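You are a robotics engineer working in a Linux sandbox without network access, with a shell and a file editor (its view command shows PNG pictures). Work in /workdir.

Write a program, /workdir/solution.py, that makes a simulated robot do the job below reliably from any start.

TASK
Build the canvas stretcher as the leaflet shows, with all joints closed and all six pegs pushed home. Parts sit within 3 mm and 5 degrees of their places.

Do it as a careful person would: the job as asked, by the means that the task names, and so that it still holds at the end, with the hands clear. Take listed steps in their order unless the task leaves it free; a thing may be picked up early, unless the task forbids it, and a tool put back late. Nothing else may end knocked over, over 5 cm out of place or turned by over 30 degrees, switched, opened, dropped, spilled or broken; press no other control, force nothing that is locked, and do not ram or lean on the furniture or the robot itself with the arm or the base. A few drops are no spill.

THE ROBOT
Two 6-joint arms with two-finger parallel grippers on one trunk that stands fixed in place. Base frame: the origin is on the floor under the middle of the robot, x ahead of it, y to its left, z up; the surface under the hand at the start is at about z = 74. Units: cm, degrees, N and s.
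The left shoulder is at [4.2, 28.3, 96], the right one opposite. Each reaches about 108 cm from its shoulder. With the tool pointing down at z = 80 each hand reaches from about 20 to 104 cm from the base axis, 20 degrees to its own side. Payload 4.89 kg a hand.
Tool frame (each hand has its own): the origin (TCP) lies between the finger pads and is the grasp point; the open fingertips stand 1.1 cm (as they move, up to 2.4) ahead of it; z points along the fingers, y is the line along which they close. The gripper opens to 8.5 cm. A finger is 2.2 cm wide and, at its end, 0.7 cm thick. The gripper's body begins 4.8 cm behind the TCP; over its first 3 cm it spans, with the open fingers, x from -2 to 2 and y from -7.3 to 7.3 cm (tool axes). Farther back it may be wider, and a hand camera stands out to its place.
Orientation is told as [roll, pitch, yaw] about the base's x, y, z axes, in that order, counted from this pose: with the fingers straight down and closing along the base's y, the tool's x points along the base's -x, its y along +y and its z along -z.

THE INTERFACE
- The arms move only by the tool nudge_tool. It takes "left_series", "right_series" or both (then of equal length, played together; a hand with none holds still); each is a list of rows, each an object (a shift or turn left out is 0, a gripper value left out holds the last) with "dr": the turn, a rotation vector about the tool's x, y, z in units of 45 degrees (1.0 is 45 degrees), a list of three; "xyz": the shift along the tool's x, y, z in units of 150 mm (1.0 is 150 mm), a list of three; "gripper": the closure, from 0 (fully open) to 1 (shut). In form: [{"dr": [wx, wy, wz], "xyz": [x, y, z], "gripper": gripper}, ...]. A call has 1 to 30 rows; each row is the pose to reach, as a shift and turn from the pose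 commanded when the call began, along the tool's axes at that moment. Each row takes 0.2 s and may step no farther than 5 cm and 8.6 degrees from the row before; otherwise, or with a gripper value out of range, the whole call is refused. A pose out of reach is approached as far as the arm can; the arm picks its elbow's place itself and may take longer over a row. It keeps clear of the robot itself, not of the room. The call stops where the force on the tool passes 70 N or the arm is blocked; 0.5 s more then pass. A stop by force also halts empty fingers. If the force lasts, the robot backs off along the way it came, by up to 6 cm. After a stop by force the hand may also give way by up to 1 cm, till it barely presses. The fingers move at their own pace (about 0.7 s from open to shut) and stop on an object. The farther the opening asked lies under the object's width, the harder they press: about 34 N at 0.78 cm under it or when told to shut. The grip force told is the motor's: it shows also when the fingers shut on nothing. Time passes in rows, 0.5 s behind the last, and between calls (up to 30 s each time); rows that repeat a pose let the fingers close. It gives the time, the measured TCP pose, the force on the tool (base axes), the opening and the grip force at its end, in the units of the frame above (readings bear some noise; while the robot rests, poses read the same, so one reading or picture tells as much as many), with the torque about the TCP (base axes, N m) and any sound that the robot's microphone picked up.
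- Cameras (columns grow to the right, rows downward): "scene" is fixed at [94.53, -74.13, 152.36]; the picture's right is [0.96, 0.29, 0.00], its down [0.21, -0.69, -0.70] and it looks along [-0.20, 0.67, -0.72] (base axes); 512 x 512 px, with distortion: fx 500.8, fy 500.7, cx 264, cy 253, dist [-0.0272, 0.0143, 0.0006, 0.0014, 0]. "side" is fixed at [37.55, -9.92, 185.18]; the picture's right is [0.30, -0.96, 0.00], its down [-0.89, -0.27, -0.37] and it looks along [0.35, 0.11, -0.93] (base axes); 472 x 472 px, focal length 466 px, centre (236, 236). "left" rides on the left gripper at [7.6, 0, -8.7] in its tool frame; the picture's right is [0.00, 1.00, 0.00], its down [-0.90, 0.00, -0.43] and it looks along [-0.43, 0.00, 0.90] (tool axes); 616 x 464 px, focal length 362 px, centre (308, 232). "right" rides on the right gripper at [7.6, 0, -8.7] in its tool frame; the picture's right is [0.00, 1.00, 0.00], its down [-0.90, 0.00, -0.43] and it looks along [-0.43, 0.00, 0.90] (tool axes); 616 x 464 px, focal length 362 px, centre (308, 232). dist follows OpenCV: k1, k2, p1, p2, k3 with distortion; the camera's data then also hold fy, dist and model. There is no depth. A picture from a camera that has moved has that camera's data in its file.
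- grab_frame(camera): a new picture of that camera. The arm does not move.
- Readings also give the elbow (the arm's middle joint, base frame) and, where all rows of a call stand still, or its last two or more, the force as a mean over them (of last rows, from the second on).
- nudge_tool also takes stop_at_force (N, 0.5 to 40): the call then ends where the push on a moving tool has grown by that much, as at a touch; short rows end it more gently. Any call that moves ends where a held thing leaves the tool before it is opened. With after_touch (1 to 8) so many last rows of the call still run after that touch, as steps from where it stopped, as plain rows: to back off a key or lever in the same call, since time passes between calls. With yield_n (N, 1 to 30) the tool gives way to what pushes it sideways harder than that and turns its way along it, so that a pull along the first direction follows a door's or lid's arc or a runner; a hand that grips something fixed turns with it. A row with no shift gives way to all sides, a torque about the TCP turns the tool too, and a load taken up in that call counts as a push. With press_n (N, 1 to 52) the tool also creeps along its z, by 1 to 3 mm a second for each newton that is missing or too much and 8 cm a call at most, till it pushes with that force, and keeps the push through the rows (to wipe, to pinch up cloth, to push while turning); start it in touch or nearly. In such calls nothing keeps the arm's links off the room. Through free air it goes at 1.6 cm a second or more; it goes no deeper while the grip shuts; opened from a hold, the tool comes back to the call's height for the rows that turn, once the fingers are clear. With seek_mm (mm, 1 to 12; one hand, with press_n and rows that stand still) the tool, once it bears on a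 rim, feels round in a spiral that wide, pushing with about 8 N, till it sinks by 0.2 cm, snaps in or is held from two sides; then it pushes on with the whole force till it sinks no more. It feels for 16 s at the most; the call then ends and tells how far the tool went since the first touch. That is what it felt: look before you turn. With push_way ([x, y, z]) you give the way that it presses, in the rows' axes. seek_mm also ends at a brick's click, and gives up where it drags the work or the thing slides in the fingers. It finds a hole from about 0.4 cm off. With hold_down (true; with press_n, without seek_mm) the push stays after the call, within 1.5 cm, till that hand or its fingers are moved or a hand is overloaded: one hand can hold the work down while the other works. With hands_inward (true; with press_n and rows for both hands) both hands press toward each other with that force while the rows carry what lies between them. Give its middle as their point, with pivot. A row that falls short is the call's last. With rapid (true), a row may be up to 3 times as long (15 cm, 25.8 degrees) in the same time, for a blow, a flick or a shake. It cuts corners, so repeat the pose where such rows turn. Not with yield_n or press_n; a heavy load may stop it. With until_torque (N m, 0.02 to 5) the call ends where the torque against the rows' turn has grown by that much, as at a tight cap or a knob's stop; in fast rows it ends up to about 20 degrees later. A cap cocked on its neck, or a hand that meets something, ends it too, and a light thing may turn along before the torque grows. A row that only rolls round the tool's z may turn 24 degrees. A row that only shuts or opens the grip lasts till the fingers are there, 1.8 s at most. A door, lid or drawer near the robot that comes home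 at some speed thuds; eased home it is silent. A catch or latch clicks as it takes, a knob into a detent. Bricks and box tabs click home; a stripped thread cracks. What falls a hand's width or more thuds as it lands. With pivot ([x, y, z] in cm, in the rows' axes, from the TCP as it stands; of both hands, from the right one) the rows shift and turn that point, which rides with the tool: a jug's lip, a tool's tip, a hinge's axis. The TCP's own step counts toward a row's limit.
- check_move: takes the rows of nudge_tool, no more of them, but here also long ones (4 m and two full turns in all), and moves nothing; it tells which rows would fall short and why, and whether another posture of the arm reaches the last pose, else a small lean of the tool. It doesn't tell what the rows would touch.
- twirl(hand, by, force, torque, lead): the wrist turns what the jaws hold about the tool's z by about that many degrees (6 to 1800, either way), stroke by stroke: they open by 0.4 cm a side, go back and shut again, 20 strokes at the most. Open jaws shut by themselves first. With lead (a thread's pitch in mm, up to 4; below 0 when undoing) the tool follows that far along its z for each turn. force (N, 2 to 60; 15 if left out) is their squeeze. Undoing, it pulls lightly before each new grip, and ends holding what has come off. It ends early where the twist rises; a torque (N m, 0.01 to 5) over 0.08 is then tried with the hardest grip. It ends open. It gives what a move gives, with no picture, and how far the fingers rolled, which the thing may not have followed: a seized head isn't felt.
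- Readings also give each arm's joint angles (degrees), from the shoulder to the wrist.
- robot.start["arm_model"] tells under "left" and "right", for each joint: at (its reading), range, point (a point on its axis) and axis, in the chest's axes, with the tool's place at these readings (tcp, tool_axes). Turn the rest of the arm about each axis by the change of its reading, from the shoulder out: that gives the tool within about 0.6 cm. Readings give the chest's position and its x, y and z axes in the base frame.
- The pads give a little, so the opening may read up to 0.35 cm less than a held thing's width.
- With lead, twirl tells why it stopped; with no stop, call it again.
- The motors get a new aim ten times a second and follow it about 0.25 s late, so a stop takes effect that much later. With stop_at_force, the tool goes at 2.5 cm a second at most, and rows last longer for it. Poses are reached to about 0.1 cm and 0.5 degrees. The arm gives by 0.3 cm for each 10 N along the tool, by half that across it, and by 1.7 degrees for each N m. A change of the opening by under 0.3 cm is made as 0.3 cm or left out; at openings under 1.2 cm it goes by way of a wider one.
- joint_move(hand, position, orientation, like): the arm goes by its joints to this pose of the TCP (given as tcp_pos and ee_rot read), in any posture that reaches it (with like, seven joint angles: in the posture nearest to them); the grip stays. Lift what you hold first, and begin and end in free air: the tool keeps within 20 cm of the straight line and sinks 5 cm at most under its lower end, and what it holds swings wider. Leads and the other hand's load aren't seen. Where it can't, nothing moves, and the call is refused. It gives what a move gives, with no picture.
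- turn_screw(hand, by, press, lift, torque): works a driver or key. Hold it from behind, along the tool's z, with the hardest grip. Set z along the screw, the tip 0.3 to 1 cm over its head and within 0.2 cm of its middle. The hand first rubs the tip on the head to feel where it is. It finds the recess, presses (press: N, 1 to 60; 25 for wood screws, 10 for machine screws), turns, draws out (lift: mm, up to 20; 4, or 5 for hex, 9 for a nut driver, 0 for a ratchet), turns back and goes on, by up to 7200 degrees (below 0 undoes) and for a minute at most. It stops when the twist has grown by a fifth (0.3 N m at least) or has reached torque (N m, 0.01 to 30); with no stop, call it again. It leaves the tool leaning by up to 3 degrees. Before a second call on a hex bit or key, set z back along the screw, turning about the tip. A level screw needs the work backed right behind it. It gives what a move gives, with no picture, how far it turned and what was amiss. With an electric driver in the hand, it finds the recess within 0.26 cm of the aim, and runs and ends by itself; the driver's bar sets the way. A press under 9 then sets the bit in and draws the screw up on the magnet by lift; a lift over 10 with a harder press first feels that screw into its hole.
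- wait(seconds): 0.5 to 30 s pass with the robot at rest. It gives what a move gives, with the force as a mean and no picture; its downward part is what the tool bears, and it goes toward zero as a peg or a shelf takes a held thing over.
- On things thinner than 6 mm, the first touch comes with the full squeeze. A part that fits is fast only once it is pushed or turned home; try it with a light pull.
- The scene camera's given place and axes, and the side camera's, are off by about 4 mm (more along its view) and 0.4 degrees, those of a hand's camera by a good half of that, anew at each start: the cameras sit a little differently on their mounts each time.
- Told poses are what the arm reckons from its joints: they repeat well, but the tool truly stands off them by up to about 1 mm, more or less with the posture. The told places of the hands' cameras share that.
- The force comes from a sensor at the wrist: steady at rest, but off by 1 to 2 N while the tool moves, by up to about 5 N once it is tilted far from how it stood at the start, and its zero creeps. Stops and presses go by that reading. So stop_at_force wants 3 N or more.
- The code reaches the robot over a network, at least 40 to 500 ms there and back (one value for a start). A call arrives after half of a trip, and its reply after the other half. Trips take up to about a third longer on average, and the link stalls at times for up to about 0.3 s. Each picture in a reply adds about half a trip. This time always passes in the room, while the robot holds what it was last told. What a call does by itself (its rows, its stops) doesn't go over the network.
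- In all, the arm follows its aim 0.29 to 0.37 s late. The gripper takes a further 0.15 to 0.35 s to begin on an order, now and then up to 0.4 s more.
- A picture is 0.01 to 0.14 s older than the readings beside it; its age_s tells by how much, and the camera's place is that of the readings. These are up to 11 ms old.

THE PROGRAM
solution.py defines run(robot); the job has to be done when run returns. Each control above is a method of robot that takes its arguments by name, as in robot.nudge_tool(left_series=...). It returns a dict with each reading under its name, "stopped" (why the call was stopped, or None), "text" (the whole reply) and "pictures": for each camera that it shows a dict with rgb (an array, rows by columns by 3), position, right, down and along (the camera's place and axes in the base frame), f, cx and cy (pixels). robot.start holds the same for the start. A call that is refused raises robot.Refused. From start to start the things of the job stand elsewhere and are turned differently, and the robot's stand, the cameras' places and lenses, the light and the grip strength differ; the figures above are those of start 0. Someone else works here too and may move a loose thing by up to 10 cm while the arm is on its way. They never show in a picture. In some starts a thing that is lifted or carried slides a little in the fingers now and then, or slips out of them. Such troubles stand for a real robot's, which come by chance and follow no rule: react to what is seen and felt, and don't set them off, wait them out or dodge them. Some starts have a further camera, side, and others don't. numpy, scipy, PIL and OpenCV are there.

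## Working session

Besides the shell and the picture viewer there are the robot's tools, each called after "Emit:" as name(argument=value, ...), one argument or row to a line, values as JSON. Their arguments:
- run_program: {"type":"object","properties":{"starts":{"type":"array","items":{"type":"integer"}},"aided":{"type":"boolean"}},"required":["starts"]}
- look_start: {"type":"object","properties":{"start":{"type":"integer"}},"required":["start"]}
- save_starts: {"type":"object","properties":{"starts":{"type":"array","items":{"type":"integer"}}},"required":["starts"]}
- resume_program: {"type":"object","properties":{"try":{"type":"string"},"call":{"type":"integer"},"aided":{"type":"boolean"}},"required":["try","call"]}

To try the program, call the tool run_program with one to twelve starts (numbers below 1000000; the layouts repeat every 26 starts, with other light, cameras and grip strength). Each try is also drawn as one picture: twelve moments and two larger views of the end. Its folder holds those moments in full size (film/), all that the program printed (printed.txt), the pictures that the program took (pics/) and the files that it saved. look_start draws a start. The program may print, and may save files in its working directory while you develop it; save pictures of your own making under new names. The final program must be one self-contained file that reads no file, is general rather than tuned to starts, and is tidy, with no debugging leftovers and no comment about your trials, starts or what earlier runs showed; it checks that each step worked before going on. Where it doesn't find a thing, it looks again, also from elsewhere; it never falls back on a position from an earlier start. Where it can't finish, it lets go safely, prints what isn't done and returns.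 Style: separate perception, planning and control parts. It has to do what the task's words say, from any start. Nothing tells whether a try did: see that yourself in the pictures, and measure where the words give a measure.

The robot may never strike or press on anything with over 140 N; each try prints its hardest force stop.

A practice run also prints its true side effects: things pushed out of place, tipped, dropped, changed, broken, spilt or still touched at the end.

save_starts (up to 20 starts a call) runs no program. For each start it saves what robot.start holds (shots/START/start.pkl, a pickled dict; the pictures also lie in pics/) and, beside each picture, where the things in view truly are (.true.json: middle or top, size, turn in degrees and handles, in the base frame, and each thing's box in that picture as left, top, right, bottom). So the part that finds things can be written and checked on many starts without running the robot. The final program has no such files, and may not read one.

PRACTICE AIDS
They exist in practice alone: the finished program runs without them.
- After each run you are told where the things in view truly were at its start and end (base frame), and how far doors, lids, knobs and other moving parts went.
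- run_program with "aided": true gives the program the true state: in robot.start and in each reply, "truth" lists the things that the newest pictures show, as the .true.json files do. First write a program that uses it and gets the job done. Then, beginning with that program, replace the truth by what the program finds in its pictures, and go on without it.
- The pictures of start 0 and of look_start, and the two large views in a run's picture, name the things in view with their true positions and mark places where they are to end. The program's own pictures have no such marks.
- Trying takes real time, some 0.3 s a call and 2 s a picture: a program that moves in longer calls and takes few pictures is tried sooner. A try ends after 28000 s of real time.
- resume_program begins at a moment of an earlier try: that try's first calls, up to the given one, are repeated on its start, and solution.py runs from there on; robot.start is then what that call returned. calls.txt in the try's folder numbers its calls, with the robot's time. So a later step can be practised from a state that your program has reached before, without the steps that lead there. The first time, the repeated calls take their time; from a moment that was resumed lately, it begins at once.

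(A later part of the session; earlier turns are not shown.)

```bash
    def press_peg(self, name, bar, peg):
        """Presses a peg home with the shut fingertips."""
        worker, arm = self.worker, self.worker.builder
        hole = min(bar.holes, key=lambda hole: np.linalg.norm(hole - peg.middle))
        options = []
        for yaw, tilt in itertools.product(range(0, 360, 15), (0, -12, 12, -24, 24, -36, 36)):
            axes = tool_pose((0, 0, 0), yaw, tilt)[:3, :3]
            tool = by_fingertips(hole + PEG_HEAD * UP, axes, 0.0, -1.1 * np.sign(tilt and axes[2, 0]))
            cost = abs(tilt) / 6 + abs(arm.reach.roll(tool) - arm.reach.roll(arm.pose)) / 100
            if arm.reach.reaches(shifted(tool, 4 * UP)):
                options.append((cost + self.planner.hand_cost(arm, tool, (0.0,), peg), tool))
        cost, tool = min(options, key=lambda option: option[0], default=(np.inf, None))
        if cost == np.inf:
            raise Trouble("a peg cannot be reached to press it")
        worker.travel(arm, shifted(tool, 2.0 * UP), opening=0.0)
        arm.grip(0.0)
        arm.settle(shifted(tool, 2.0 * UP), (0, 0, 2.4), 0.05)
        arm.feel(shifted(tool, -0.3 * UP), 5, 0.15)
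        proud = arm.press(48) [2, 3] - tool[2, 3]
        arm.move(shifted(arm.aim, 3.5 * UP), stride=0.8)
        if proud > 0.2:
            raise Trouble(f"a peg still stands {proud:.1f} cm proud")
        self.pressed.add(name)


def run(robot):
    job = Job(robot)
    job.run()
    for arm in job.worker.station.arms.values():
        job.worker.rest(arm)
E
sed -i 's/^import functools/import contextlib\nimport functools/' src/00_head.py
python3 - <<'E'
p='/workdir/src/60_arm.py'; s=open(p).read()
s=s.replace('''        ended = bool(reply["stopped"]) or "as far as the arm can" in reply["text"]
        self.aim = self.pose if ended else poses[-1]
''','''        ended = bool(reply["stopped"]) or "as far as the arm can" in reply["text"]
        self.aim = self.pose if ended else poses[-1]
        if "left the tool" in (reply["stopped"] or ""):
            raise Trouble(f"the {self.name} hand lost what it held")
''')
s=s.replace('''        return self.follow(self.reach.between(self.aim, goal, stride, 4.0), stop_at_force=force)

    def shift(self, by, stride=0.3):
        """Moves the commanded pose while in touch with something."""
        return self.follow(self.reach.between(self.aim, shifted(self.aim, by), stride, 4.0) + [shifted(self.aim, by)])
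''','''        return self.follow(self.reach.between(self.aim, goal, stride, 10 * stride) + [goal], stop_at_force=force)

    def press(self, force):
        """Pushes straight down with a force; returns the pose that it came to."""
        self._play([self.aim] * 10, press_n=force, push_way=(-UP @ self.aim[:3, :3]).tolist())
        self.aim = self.pose
        return self.pose
''')
s=s.replace("        self._play([self.aim] * 4, opening)","        self._play([self.aim] * 5, opening)")
open(p,'w').write(s)
p='/workdir/src/25_search.py'; s=open(p).read()
s=s.replace('''def vote(plan''','''def toward_board(rack, view):
    """The rack's pose with its y pointing along the dark board."""
    def darkness(pose):
        pixels = view.project(carry(pose, [(x, y, -1.7) for x in range(-12, 13, 2) for y in range(9, 20)]))
        shown = view.shows(pixels)
        return -np.median(view.sample(view.channels["light"], pixels[shown])) if shown.any() else -255.0
    return max((rack.pose, rack.pose @ flat_pose(0, 0, 0, 180)), key=darkness)


def vote(plan''')
s=s.replace('''def find_pegs(views''','''def fit_held_peg(peg, view):
    """Fits a peg between the finger pads, where it can only have shifted and turned along them."""
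    axis, closing = peg.pose[:3, 2], view.tool[:3, 1]
    side = unit(np.cross(closing, axis))
    start = Thing(PEG, make_pose(peg.pose[:3, 3], np.c_[side, np.cross(axis, side), axis]))
    return fit_thing(start, [view], (), (0.3, 0.05, 0.05, 0.3, 3.0, 0.01), (0.4, 0.2, 0.1))[0]


def find_pegs(views''')
open(p,'w').write(s)
p='/workdir/src/30_scene.py'; s=open(p).read()
s=s.replace('''class Progress:''','''def near_pose(bar, pose, distance, degrees):
    apart, turned = difference(facing(bar, pose[:3, 0]), pose)
    return is_flat(bar) and apart < distance and turned < degrees


class Progress:''')
open(p,'w').write(s)
p='/workdir/src/50_planner.py'; s=open(p).read()
s=s.replace('''def rising_way(tool):''','''def toppling_poses(point, yaw, cost):
    """A peg on the rim of its head, leaning so far toward a heading that it will lie down."""
    axis = -np.cos(np.radians(50)) * UP - np.sin(np.radians(50)) * level(yaw)
    pose = peg_pose(point + 0.86 * UP, axis)
    return [(cost, pose @ flat_pose(0, 0, 0, spin)) for spin in range(0, 360, 15)]


def rising_way(tool):''')
open(p,'w').write(s)
E
cat > dev/trace.py <<'E'

import pickle, time, traceback
np.set_printoptions(precision=3,suppress=True,linewidth=200)
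def fmt(t):
    p=getattr(t,'pose',t)
    if getattr(t,'shape',None) is PEG: return f"peg[{t.middle} axis {p[:3,2]}]"
    return f"[{p[0,3]:.3f} {p[1,3]:.3f} {p[2,3]:.3f} yaw {heading(p[:3,0]):.2f} p {np.degrees(np.arcsin(p[2,0])):.2f} r {np.degrees(np.arcsin(p[2,1])):.2f}]"
_S={'n':0,'calls':0,'depth':0,'truth':None,'t0':time.time()}
def _say(*a): print(f"{_S['calls']:4d} "+'  '*_S['depth']+' '.join(str(x) for x in a),flush=True)
def _terr(t):
    if not _S['truth']: return ''
    c=[x for x in _S['truth'] if t.shape.name.split()[0] in x['name']]
    if not c: return ''
    x=min(c,key=lambda x:np.linalg.norm(np.subtract(x['centre'],t.middle))); return f"err {np.round(t.middle-x['centre'],2)} tilt {x['tilt']}"
def _pic(self,camera):
    r=self.robot.grab_frame(camera=camera); _S['calls']+=1; _S['truth']=r.get('truth'); p=r['pictures'][camera]
    if camera in self.arms:
        arm=self.arms[camera]; _S['n']+=1
        pickle.dump({'pic':p,'last':{k:v for k,v in self.readings.items() if k!='pictures'},'mount':(arm.mount.told,arm.mount.correction),'gains':self.gains[camera],'hand':camera,'truth':r.get('truth'),
          'things':[(t.shape.name,t.pose) for t in _S['w'].scene.things()] if _S['w'].scene else []},open(f'snap_{_S["n"]}.pkl','wb'))
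    return p
Station.picture=_pic
_play0=Arm._play
def _play1(self,poses,opening=None,**o):
    _S['calls']+=1
    try: r=_play0(self,poses,opening,**o)
    finally:
        st=self.station.readings
        if st['stopped'] or 'as far as' in st['text'] or 'press_n' in o or (o and np.linalg.norm(self.force)>2.0):
            _say('·',self.name,{k:v for k,v in o.items() if k!='push_way'},(st['stopped'] or ('SHORT' if 'as far as' in st['text'] else ''))[:70],'F',self.force,'miss',to_twist(self.pose)[:3]-poses[-1][:3,3],'w',self.opening, st.get('sound') or '')
    return r
Arm._play=_play1
def _wrap(cls,name,pre=None,post=None):
    f=getattr(cls,name)
    def g(self,*a,**k):
        _S['w']=getattr(self,'worker',self)
        if pre: _say('>',name,pre(self,*a,**k))
        _S['depth']+=bool(pre)
        try: r=f(self,*a,**k)
        finally: _S['depth']-=bool(pre)
        if post: _say('<',name,f"#{_S['n']}",post(self,r,*a,**k))
        return r
    setattr(cls,name,g)
_wrap(Worker,'set_up',lambda s:'')
_wrap(Worker,'calibrate',None,lambda s,r,arm,t:f"{arm.name} {r} {to_twist(arm.mount.correction)} {fmt(t)}")
_wrap(Worker,'survey',lambda s:'',lambda s,r:'\n          '.join(['']+[t.shape.name+fmt(t) for t in s.scene.things()]))
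_wrap(Worker,'inspect',None,lambda s,r,arm,t,y:f"{arm.name} {t.shape.name} {fmt(t)} {_terr(t)}")
_wrap(Worker,'take',None,lambda s,r,t:f"{t.arm.name} w {t.arm.opening} open {t.grasp.opening:.1f} cost {t.grasp.cost:.1f} at {t.arm.pose[:3,3]} yaw {tool_yaw(t.arm.pose):.0f} lean {slope(-t.arm.pose[:3,2]):.0f} F {t.arm.force}")
_wrap(Worker,'put_down',None,lambda s,r,g:fmt(g))
_wrap(Worker,'recover',lambda s:'')
for _n in ('park','bring','stow_peg','lay_out_peg'): _wrap(Job,_n,lambda s,t,*a:t.shape.name+fmt(t))
_wrap(Job,'set_peg',lambda s,p,h,hs:h.shape.name+(str(hs[0]) if len(hs)==1 else ''))
_wrap(Job,'seat_first',lambda s,st,seat:fmt(st.frame)+fmt(seat))
def _state(s,*a,**k):
    st=Progress(s.scene); o=f"A {fmt(inverse(s.scene.site)@st.frame)} rack {fmt(s.scene.rack)} gaps { {k:round(float(st.gap(k)),3) for k in st.shorts} }"
    if len(st.shorts)==3: o+=f" tips {st.tips().T.round(3).tolist()}"
    if st.second_within(3,8): o+=f" B {st.second_holes().T.round(3).tolist()}"
    return o
_wrap(Job,'review',None,_state)
_wrap(Job,'join_short',lambda s,b,slot:slot,_state)
_wrap(Job,'join_second',lambda s:'')
_wrap(Job,'swing_short',lambda s,st,slot,by:f"{slot} {by:.3f}")
_wrap(Job,'line_up',None,lambda s,r,b,p,w:to_twist(inverse(w())@b.pose))
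_wrap(Job,'press_peg',lambda s,n,b,p:n)
_fhp=fit_held_peg
def fit_held_peg(peg,view):
    r=_fhp(peg,view); _say('held peg',f"#{_S['n']}",'tip moved',(r.pose[:3,3]-peg.pose[:3,3])@view.tool[:3,:3],'axis',(r.pose[:3,2]-peg.pose[:3,2])@view.tool[:3,:3]); return r
_run0=run
def run(robot):
    try: _run0(robot)
    finally: _say('real time',round(time.time()-_S['t0']),'pictures',_S['n'])
E
dev/build.sh dev/trace.py
```

```text
2085 solution.py
```

Emit:
run_program(
  starts=[0],
  aided=true,
)

```text
start 0: the program crashed; ended at 2063 s after 1089 calls; force stops 0; side effects: none; picture: runs/012_start0/film.png
truly, at the start (base frame, cm): long stretcher bar middle [91.5, -13.0, 75.8], turned -177.0 degrees; short stretcher bar middle [65.7, 26.9, 75.8], turned -91.0 degrees; short stretcher bar middle [75.7, 31.1, 75.8], turned 100.0 degrees; short stretcher bar middle [87.4, 37.8, 75.8], turned 65.0 degrees; stretcher peg middle [69.7, -9.9, 76.3], turned -97.0 degrees; stretcher peg middle [86.6, -28.0, 76.3], turned 125.0 degrees; stretcher peg middle [81.7, -31.9, 76.3], turned -161.0 degrees; stretcher peg middle [92.7, -39.4, 76.3], turned -17.0 degrees; stretcher peg middle [64.1, -18.9, 76.3], turned -145.0 degrees; stretcher peg middle [86.9, -43.7, 76.3], turned 158.0 degrees; long stretcher bar middle [80.4, -10.1, 75.8], turned -179.0 degrees; stretcher work board middle [79.0, -1.0, 75.3], turned -90.0 degrees
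truly, at the end (base frame, cm): long stretcher bar middle [79.0, -6.5, 75.8], turned 90.0 degrees; short stretcher bar middle [92.0, -21.4, 75.8], turned -89.0 degrees; short stretcher bar middle [78.9, -21.6, 75.8], turned 90.0 degrees; short stretcher bar middle [65.6, -21.6, 75.8], turned 90.0 degrees; stretcher peg middle [73.0, -35.6, 76.4], turned -121.0 degrees; stretcher peg middle [84.9, -35.6, 76.4], turned 120.0 degrees; stretcher peg middle [79.0, -35.5, 76.4], turned -138.0 degrees; stretcher peg middle [85.0, -40.6, 76.4], turned -21.0 degrees; stretcher peg middle [73.0, -40.5, 76.4], turned -150.0 degrees; stretcher peg middle [79.0, -40.6, 76.4], turned 166.0 degrees; long stretcher bar middle [79.0, -31.8, 75.8], turned -90.0 degrees; stretcher work board middle [79.0, -1.0, 75.3], turned -90.0 degrees; stretcher leaflet middle [109.8, 10.4, 87.3], turned -92.0 degrees
 stopped in row 7 (right hand): the force on the tool changed by as muc F [0.8 0.8 0.9] miss [-0.036 -0.022  0.09 ] w 3.4 
1035   < put_down #189 [65.636 -16.828 75.800 yaw 89.79 p 0.00 r 0.00]
1035 > join_short -1
1050   < take #190 right w 3.4 open 5.4 cost 1.0 at [ 65.53 -23.46  77.5 ] yaw 89 lean 1 F [-0.2  2.1  1.5]
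1052   · right {'stop_at_force': 6}  F [0.1 2.1 0. ] miss [ 0.038 -0.046  0.   ] w 3.4 
1053   < line_up #192 [-0.017 -0.003  0.    -0.    -0.     0.002]
1055   · right {'stop_at_force': 6}  F [0.4 1.9 0.8] miss [0.041 0.001 0.02 ] w 3.4 
1060 < join_short #193 A [-0.051 1.643 75.800 yaw 0.06 p -0.00 r 0.00] rack [78.966 -38.039 76.600 yaw -0.19 p -0.00 r 0.00] gaps {-1: -0.221, 0: -0.144, 1: 0.106} tips [[0.006, -0.008, -0.512], [-0.221, -0.144, 0.103]]
1060 > bring long bar[79.132 2.541 75.801 yaw 0.16 p -0.00 r 0.00]
1062   < inspect #194 right long bar [79.146 2.490 75.800 yaw 0.12 p 0.00 r -0.00] err [ 0.05 -0.01  0.  ] tilt 0
1074   < take #194 right w 3.4 open 5.4 cost 2.4 at [74.63  2.52 77.4 ] yaw 0 lean 0 F [0.  1.7 1. ]
1084   < put_down #194 [78.993 -6.546 75.800 yaw -0.13 p -0.00 r 0.00]
1084 > join_second 
1089 real time 1738 pictures 196
Traceback (most recent call last):
  File "solution.py", line 2084, in run
    try: _run0(robot)
         ~~~~~^^^^^^^
  File "solution.py", line 2012, in run
    job.run()
    ~~~~~~~^^
  File "solution.py", line 1674, in run
    if not self.next_step():
           ~~~~~~~~~~~~~~^^
  File "solution.py", line 1696, in next_step
    self.next_bar(state)
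    ~~~~~~~~~~~~~^^^^^^^
  File "solution.py", line 1748, in next_bar
    return self.join_second() if slot is None else self.join_short(due, slot)
           ~~~~~~~~~~~~~~~~^^
  File "solution.py", line 2053, in g
    try: r=f(self,*a,**k)
           ~^^^^^^^^^^^^^
  File "solution.py", line 1838, in join_second
    state = self.review()
  File "solution.py", line 2053, in g
    try: r=f(self,*a,**k)
           ~^^^^^^^^^^^^^
  File "solution.py", line 1790, in review
    bars = [state.first, *state.shorts.values()] + [state.second] * state.second_within(3.0, 8.0)
                                                   ~~~~~~~~~~~~~~~^~~~~~~~~~~~~~~~~~~~~~~~~~~~~~~
TypeError: can't multiply sequence by non-int of type 'numpy.bool'
```

```bash
cd /workdir; wc -l solution.py src/*.py; cut -c1-230 runs/012_start0/printed.txt | head -150
```

```text
  2085 solution.py
    15 src/00_head.py
   198 src/10_geometry.py
   312 src/20_view.py
   242 src/25_search.py
   142 src/30_scene.py
    62 src/40_kinematics.py
   286 src/50_planner.py
   108 src/60_arm.py
   269 src/70_worker.py
   380 src/80_job.py
  4099 total
   0 > set_up 
  19   < calibrate #9 right True [-0.019  0.125  0.106 -0.054  0.298 -0.005] [78.994 -38.017 76.600 yaw -0.16 p 0.00 r 0.00]
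  19 > survey 
  58   < calibrate #27 left True [ 0.091 -0.166 -0.059 -0.224 -0.264 -0.029] [75.724 31.109 75.859 yaw 99.62 p 0.03 r -1.02]
  58 < survey #27 
          peg rack[78.956 -38.090 76.601 yaw -0.19 p 0.00 r 0.00]
          long bar[80.403 -10.123 75.801 yaw 90.59 p -0.00 r -0.00]
          long bar[91.509 -13.065 75.801 yaw 93.43 p -0.00 r 0.00]
          short bar[87.511 37.873 75.800 yaw 65.27 p 0.00 r 0.00]
          short bar[75.714 31.179 75.800 yaw 99.57 p -0.00 r 0.00]
          short bar[65.645 26.996 75.800 yaw 88.71 p -0.00 r -0.00]
          pegpeg[[ 86.618 -28.122  76.3  ] axis [0. 0. 1.]]
          pegpeg[[69.648 -9.91  76.3  ] axis [0. 0. 1.]]
          pegpeg[[ 81.682 -32.133  76.3  ] axis [0. 0. 1.]]
          pegpeg[[ 64.023 -18.97   76.3  ] axis [0. 0. 1.]]
          pegpeg[[ 92.707 -39.768  76.3  ] axis [0. 0. 1.]]
          pegpeg[[ 86.893 -44.021  76.3  ] axis [0. 0. 1.]]
  58 > stow_peg pegpeg[[ 86.618 -28.122  76.3  ] axis [0. 0. 1.]]
  58   > set_peg peg rack
  63     < inspect #29 right peg peg[[ 86.595 -28.026  76.3  ] axis [-0.  0.  1.]] err [-0.01 -0.03  0.  ] tilt 0
  75     < take #29 right w 1.41 open 3.0 cost 0.0 at [ 86.49 -28.    79.19] yaw -89 lean 0 F [0.4 0.5 0.1]
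  78     held peg #30 tip moved [-0.069  0.022  0.001] axis [0.008 0.    0.   ]
  86 > stow_peg pegpeg[[69.648 -9.91  76.3  ] axis [0. 0. 1.]]
  86   > set_peg peg rack
Looking again: things are not where they were
  90 > recover 
  92 > survey 
 114 < survey #42 
          peg rack[78.942 -38.077 76.602 yaw -0.15 p -0.00 r -0.00]
          long bar[91.493 -13.070 75.801 yaw 93.42 p -0.00 r 0.00]
          long bar[86.487 -17.610 75.801 yaw 90.84 p -0.00 r 0.00]
          short bar[87.518 37.861 75.800 yaw 65.29 p -0.00 r 0.00]
          short bar[75.713 31.172 75.800 yaw 99.59 p -0.00 r 0.00]
          short bar[65.653 26.958 75.800 yaw 88.64 p -0.00 r 0.00]
          pegpeg[[69.64  -9.899 76.3  ] axis [0. 0. 1.]]
          pegpeg[[ 64.041 -18.934  76.3  ] axis [0. 0. 1.]]
          pegpeg[[ 81.675 -32.111  76.3  ] axis [0. 0. 1.]]
          pegpeg[[ 84.893 -35.727  76.402] axis [0. 0. 1.]]
          pegpeg[[ 86.878 -43.914  76.3  ] axis [0. 0. 1.]]
          pegpeg[[ 92.706 -39.831  76.3  ] axis [0. 0. 1.]]
 114 > stow_peg pegpeg[[69.64  -9.899 76.3  ] axis [0. 0. 1.]]
 114   > set_peg peg rack
 118     < inspect #44 right peg peg[[69.702 -9.94  76.3  ] axis [-0. -0.  1.]] err [ 0.   -0.04 -0.  ] tilt 0
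 130     < take #44 right w 1.37 open 3.0 cost 0.0 at [69.66 -9.97 79.19] yaw -15 lean 0 F [0.  0.  0.3]
 133     held peg #45 tip moved [-0.026  0.001  0.003] axis [0.017 0.    0.   ]
 141 > stow_peg pegpeg[[ 64.041 -18.934  76.3  ] axis [0. 0. 1.]]
 141   > set_peg peg rack
 145     < inspect #47 right peg peg[[ 64.109 -18.946  76.3  ] axis [-0.  0.  1.]] err [ 0.01 -0.05  0.  ] tilt 0
 157     < take #47 right w 1.41 open 3.0 cost 0.0 at [ 64.1  -18.96  79.14] yaw -105 lean 0 F [0.5 0.2 0.4]
 159     · right {} stopped in row 10 (right hand): the held thing left the tool; the comm F [-0.4  0.8 -0.7] miss [-0.008 -0.018 -0.058] w 0.22 
Looking again: the right hand lost what it held
 159 > recover 
 161 > survey 
 183 < survey #57 
          peg rack[78.952 -38.102 76.601 yaw -0.16 p 0.00 r -0.00]
          long bar[91.508 -13.087 75.801 yaw 93.43 p -0.00 r 0.00]
          long bar[86.502 -17.622 75.801 yaw 90.87 p -0.00 r 0.00]
          short bar[75.708 31.198 75.800 yaw 99.57 p -0.00 r 0.00]
          short bar[87.515 37.894 75.800 yaw 65.24 p -0.00 r 0.00]
          short bar[65.653 26.989 75.800 yaw 88.64 p -0.00 r 0.00]
          pegpeg[[ 81.687 -32.15   76.3  ] axis [0. 0. 1.]]
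          pegpeg[[ 76.473 -32.771  76.3  ] axis [0. 0. 1.]]
          pegpeg[[ 84.925 -35.774  76.401] axis [0. 0. 1.]]
          pegpeg[[ 72.969 -35.704  76.401] axis [0. 0. 1.]]
          pegpeg[[ 86.874 -43.919  76.3  ] axis [0. 0. 1.]]
          pegpeg[[ 92.734 -39.875  76.3  ] axis [0. 0. 1.]]
 183 > stow_peg pegpeg[[ 92.734 -39.875  76.3  ] axis [0. 0. 1.]]
 183   > set_peg peg rack
 187     < inspect #59 right peg peg[[ 92.706 -39.41   76.3  ] axis [-0. -0.  1.]] err [ 0.01 -0.01 -0.  ] tilt 0
 199     < take #59 right w 1.41 open 3.0 cost 0.0 at [ 92.72 -39.48  79.17] yaw -30 lean 0 F [-0.1  1.   0.7]
 202     held peg #60 tip moved [0.021 0.011 0.006] axis [ 0.029 -0.     0.   ]
 210 > stow_peg pegpeg[[ 86.874 -43.919  76.3  ] axis [0. 0. 1.]]
 210   > set_peg peg rack
 214     < inspect #62 right peg peg[[ 86.874 -43.685  76.3  ] axis [-0.  0.  1.]] err [-0.03  0.02 -0.  ] tilt 0
 226     < take #62 right w 1.41 open 3.0 cost 3.4 at [ 86.85 -43.68  79.21] yaw -75 lean 0 F [1.2 0.9 0.3]
 229     held peg #63 tip moved [-0.003 -0.001  0.003] axis [ 0.015 -0.     0.   ]
 237 > stow_peg pegpeg[[ 81.687 -32.15   76.3  ] axis [0. 0. 1.]]
 237   > set_peg peg rack
 241     < inspect #65 right peg peg[[ 81.732 -31.953  76.3  ] axis [-0. -0.  1.]] err [ 0.03 -0.05  0.  ] tilt 0
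 253     < take #65 right w 1.41 open 3.0 cost 2.7 at [ 81.75 -31.95  79.19] yaw 90 lean 0 F [0.3 0.7 0.3]
 256     held peg #66 tip moved [ 0.041 -0.006  0.003] axis [ 0.017 -0.     0.   ]
 264 > stow_peg pegpeg[[ 76.473 -32.771  76.3  ] axis [0. 0. 1.]]
 264   > set_peg peg rack[ 72.975 -40.504  76.6  ]
 268     < inspect #68 right peg peg[[ 76.545 -32.624  76.371] axis [-0.006 -0.003  1.   ]] err [ 0.05 -0.02  0.07] tilt 0
 280     < take #68 right w 1.37 open 3.0 cost 3.3 at [ 76.49 -32.63  79.24] yaw 0 lean 0 F [0.5 0.8 0.2]
 283     held peg #69 tip moved [0.028 0.    0.005] axis [ 0.025 -0.     0.   ]
 291 > park long bar[91.508 -13.087 75.801 yaw 93.43 p -0.00 r 0.00]
 293   < inspect #70 right long bar [91.520 -13.008 75.800 yaw 93.33 p -0.00 r 0.00] err [ 0.02 -0.01  0.  ] tilt 0
 305   < take #70 right w 3.4 open 4.4 cost 9.5 at [ 91.92 -20.12  77.75] yaw -267 lean 30 F [-0.3  0.5  0.6]
 310   · right {'stop_at_force': 4}  F [ 1.3 -0.3  2.7] miss [-0.048  0.027  0.122] w 3.4 
 312   < put_down #70 [79.153 2.458 75.800 yaw -0.20 p 0.00 r 0.00]
 312 > seat_first [86.502 -17.622 75.801 yaw -89.13 p 0.00 r -0.00][72.385 -31.788 75.800 yaw -0.20 p 0.00 r 0.00]
 312   > bring long bar[86.502 -17.622 75.801 yaw 90.87 p -0.00 r 0.00]
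 315     < inspect #71 right long bar [86.501 -17.578 75.800 yaw 90.74 p -0.00 r -0.00] err [ 0.   -0.08  0.  ] tilt 0
 326     < take #71 right w 3.4 open 5.4 cost 1.9 at [ 86.47 -14.55  77.48] yaw -89 lean 0 F [ 0.3  1.4 -0.1]
 334     · right {'stop_at_force': 4} stopped in row 7 (right hand): the force on the tool changed by as muc F [0.2 1.8 0.4] miss [ 0.054 -0.042  0.06 ] w 3.4 
 336     < put_down #71 [72.395 -28.789 75.800 yaw 179.80 p 0.00 r 0.00]
 336 > seat_first [72.447 -28.822 75.805 yaw -0.10 p -0.10 r 0.10][72.385 -31.788 75.800 yaw -0.20 p 0.00 r 0.00]
 339   < inspect #72 right long bar [72.417 -28.851 75.800 yaw 179.81 p -0.00 r -0.00] err [ 0.02 -0.05 -0.  ] tilt 0
 352   < take #73 right w 3.4 open 5.4 cost 2.8 at [ 68.34 -28.88  77.53] yaw -1 lean 0 F [0.8 1.4 0.1]
 353   · right {'stop_at_force': 6}  F [0.  2.5 0.9] miss [0.035 0.036 0.04 ] w 3.4 
 358   < review #74 A [-6.491 1.776 75.800 yaw -0.02 p 0.00 r 0.00] rack [78.993 -38.074 76.600 yaw -0.04 p 0.00 r 0.00] gaps {}
 358 > bring short bar[65.653 26.989 75.800 yaw 88.64 p -0.00 r 0.00]
 360   < inspect #75 right short bar [65.725 26.815 75.800 yaw 88.60 p -0.00 r -0.00] err [ 0.02 -0.08  0.  ] tilt 0
 372   < take #75 right w 3.4 open 5.4 cost 1.5 at [65.7  25.35 77.48] yaw 89 lean 0 F [ 0.4  1.2 -0.3]
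 379   · right {'stop_at_force': 5}  F [1.  1.6 2.7] miss [0.022 0.006 0.01 ] w 3.4 
 380   · right {'stop_at_force': 4} stopped in row 7 (right hand): the force on the tool changed by as muc F [1.4 2.1 1.1] miss [ 0.002 -0.014  0.24 ] w 3.4 
 382   < put_down #75 [85.819 -16.856 75.800 yaw 89.95 p 0.00 r -0.00]
 382 > bring short bar[85.823 -16.870 75.990 yaw 89.90 p 0.00 r 0.00]
 385   < inspect #76 right short bar [85.835 -16.911 75.800 yaw 89.80 p -0.00 r -0.00] err [ 0.03 -0.11  0.  ] tilt 0
 394   < take #76 right w 3.4 open 5.4 cost 1.0 at [ 85.82 -16.87  77.49] yaw 90 lean 0 F [0.6 0.7 0.5]
 399   · right {'stop_at_force': 4}  F [0.6 1.7 2.2] miss [0.011 0.066 0.05 ] w 3.4 
 401   < put_down #76 [85.819 -16.856 75.800 yaw 89.95 p 0.00 r -0.00]
 401 > join_short 1
 410   · right {'stop_at_force': 6}  F [0.2 1.9 0.8] miss [-0.053 -0.017 -0.02 ] w 5.4 
 416   < take #77 right w 3.4 open 5.4 cost 1.0 at [ 85.76 -23.14  77.46] yaw 90 lean 0 F [1.1 1.8 0.9]
 418   · right {'stop_at_force': 6}  F [0.1 2.4 0.4] miss [ 0.063 -0.034  0.01 ] w 3.4 
 420   · right {'stop_at_force': 6}  F [0.1 2.2 0.5] miss [ 0.124 -0.054  0.01 ] w 3.4 
 424   · right {'stop_at_force': 6}  F [ 0.2  2.1 -0.4] miss [ 0.032 -0.096  0.011] w 3.4 
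 426   < line_up #82 [ 0.06  -0.015  0.     0.    -0.    -0.186]
 433 < join_short #83 A [-6.543 1.824 75.800 yaw -0.20 p 0.00 r -0.00] rack [78.993 -38.074 76.600 yaw -0.04 p 0.00 r 0.00] gaps {1: -0.143}
 433 > seat_first [72.454 -31.746 75.800 yaw -0.24 p 0.00 r -0.00][78.997 -31.844 75.800 yaw -0.04 p 0.00 r 0.00]
 435   < inspect #84 right long bar [72.493 -31.832 75.800 yaw -0.20 p 0.00 r 0.00] err [-0.01 -0.03  0.  ] tilt 0
 448   < take #85 right w 3.4 open 5.4 cost 5.1 at [ 60.99 -31.83  77.53] yaw -0 lean 0 F [-0.2  2.1  0.8]
 449   · right {'stop_at_force': 6} stopped in row 29 (right hand): the force on the tool changed by as mu F [1.1 1.8 1.1] miss [-0.556  0.025  0.044] w 3.4 
 454   < review #86 A [-2.654 1.776 75.800 yaw -0.11 p -0.00 r 0.00] rack [78.991 -38.082 76.600 yaw 0.05 p 0.00 r 0.00] gaps {}
 454 > park short bar[89.628 -21.535 75.921 yaw -89.93 p -0.10 r 0.10]
 456   < inspect #87 right short bar [89.485 -21.532 75.800 yaw -89.12 p 0.00 r 0.00] err [-0.02 -0.13  0.  ] tilt 0
 462   · right {'stop_at_force': 6}  F [0.8 1.8 0.9] miss [-0.005  0.032 -0.03 ] w 5.44 
 468   < take #87 right w 3.4 open 5.4 cost 1.0 at [ 89.49 -21.57  77.43] yaw -269 lean 0 F [0.2 1.8 0.2]
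 475   · right {'stop_at_force': 5} stopped in row 12 (right hand): the force on the tool changed by as mu F [ 0.   1.3 -0.7] miss [0.049 0.042 0.85 ] w 3.4 
Looking again: the load met something before it was down
 477 > recover 
 479 > survey 
 502 < survey #97 
          peg rack[78.942 -38.053 76.600 yaw -0.14 p 0.00 r 0.00]
          long bar[79.113 2.546 75.801 yaw 0.15 p -0.00 r 0.00]
          long bar[88.903 -2.887 77.791 yaw 88.92 p 0.03 r -2.92]
          short bar[75.719 31.180 75.800 yaw 99.57 p -0.00 r 0.00]
          short bar[87.518 37.870 75.800 yaw 65.26 p 0.00 r 0.00]
          short bar[79.058 10.405 76.803 yaw -0.08 p 5.80 r -1.36]
          pegpeg[[ 84.93  -35.784  76.4  ] axis [0. 0. 1.]]
          pegpeg[[ 78.893 -40.754  76.4  ] axis [0. 0. 1.]]
          pegpeg[[ 78.93 -35.68  76.4 ] axis [0. 0. 1.]]
          pegpeg[[ 84.929 -40.803  76.4  ] axis [0. 0. 1.]]
          pegpeg[[ 72.974 -35.719  76.4  ] axis [0. 0. 1.]]
          pegpeg[[ 72.944 -40.705  76.4  ] axis [0. 0. 1.]]
 502 > seat_first [88.903 -2.887 77.791 yaw 88.92 p 0.03 r -2.92][72.308 -31.807 75.800 yaw -0.14 p 0.00 r 0.00]
 502   > bring long bar[88.903 -2.887 77.791 yaw 88.92 p 0.03 r -2.92]
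 506     < inspect #99 right long bar [88.929 -2.841 77.732 yaw 88.84 p 0.20 r -2.95] err [ 0.03 -0.04  0.03] tilt 5
```

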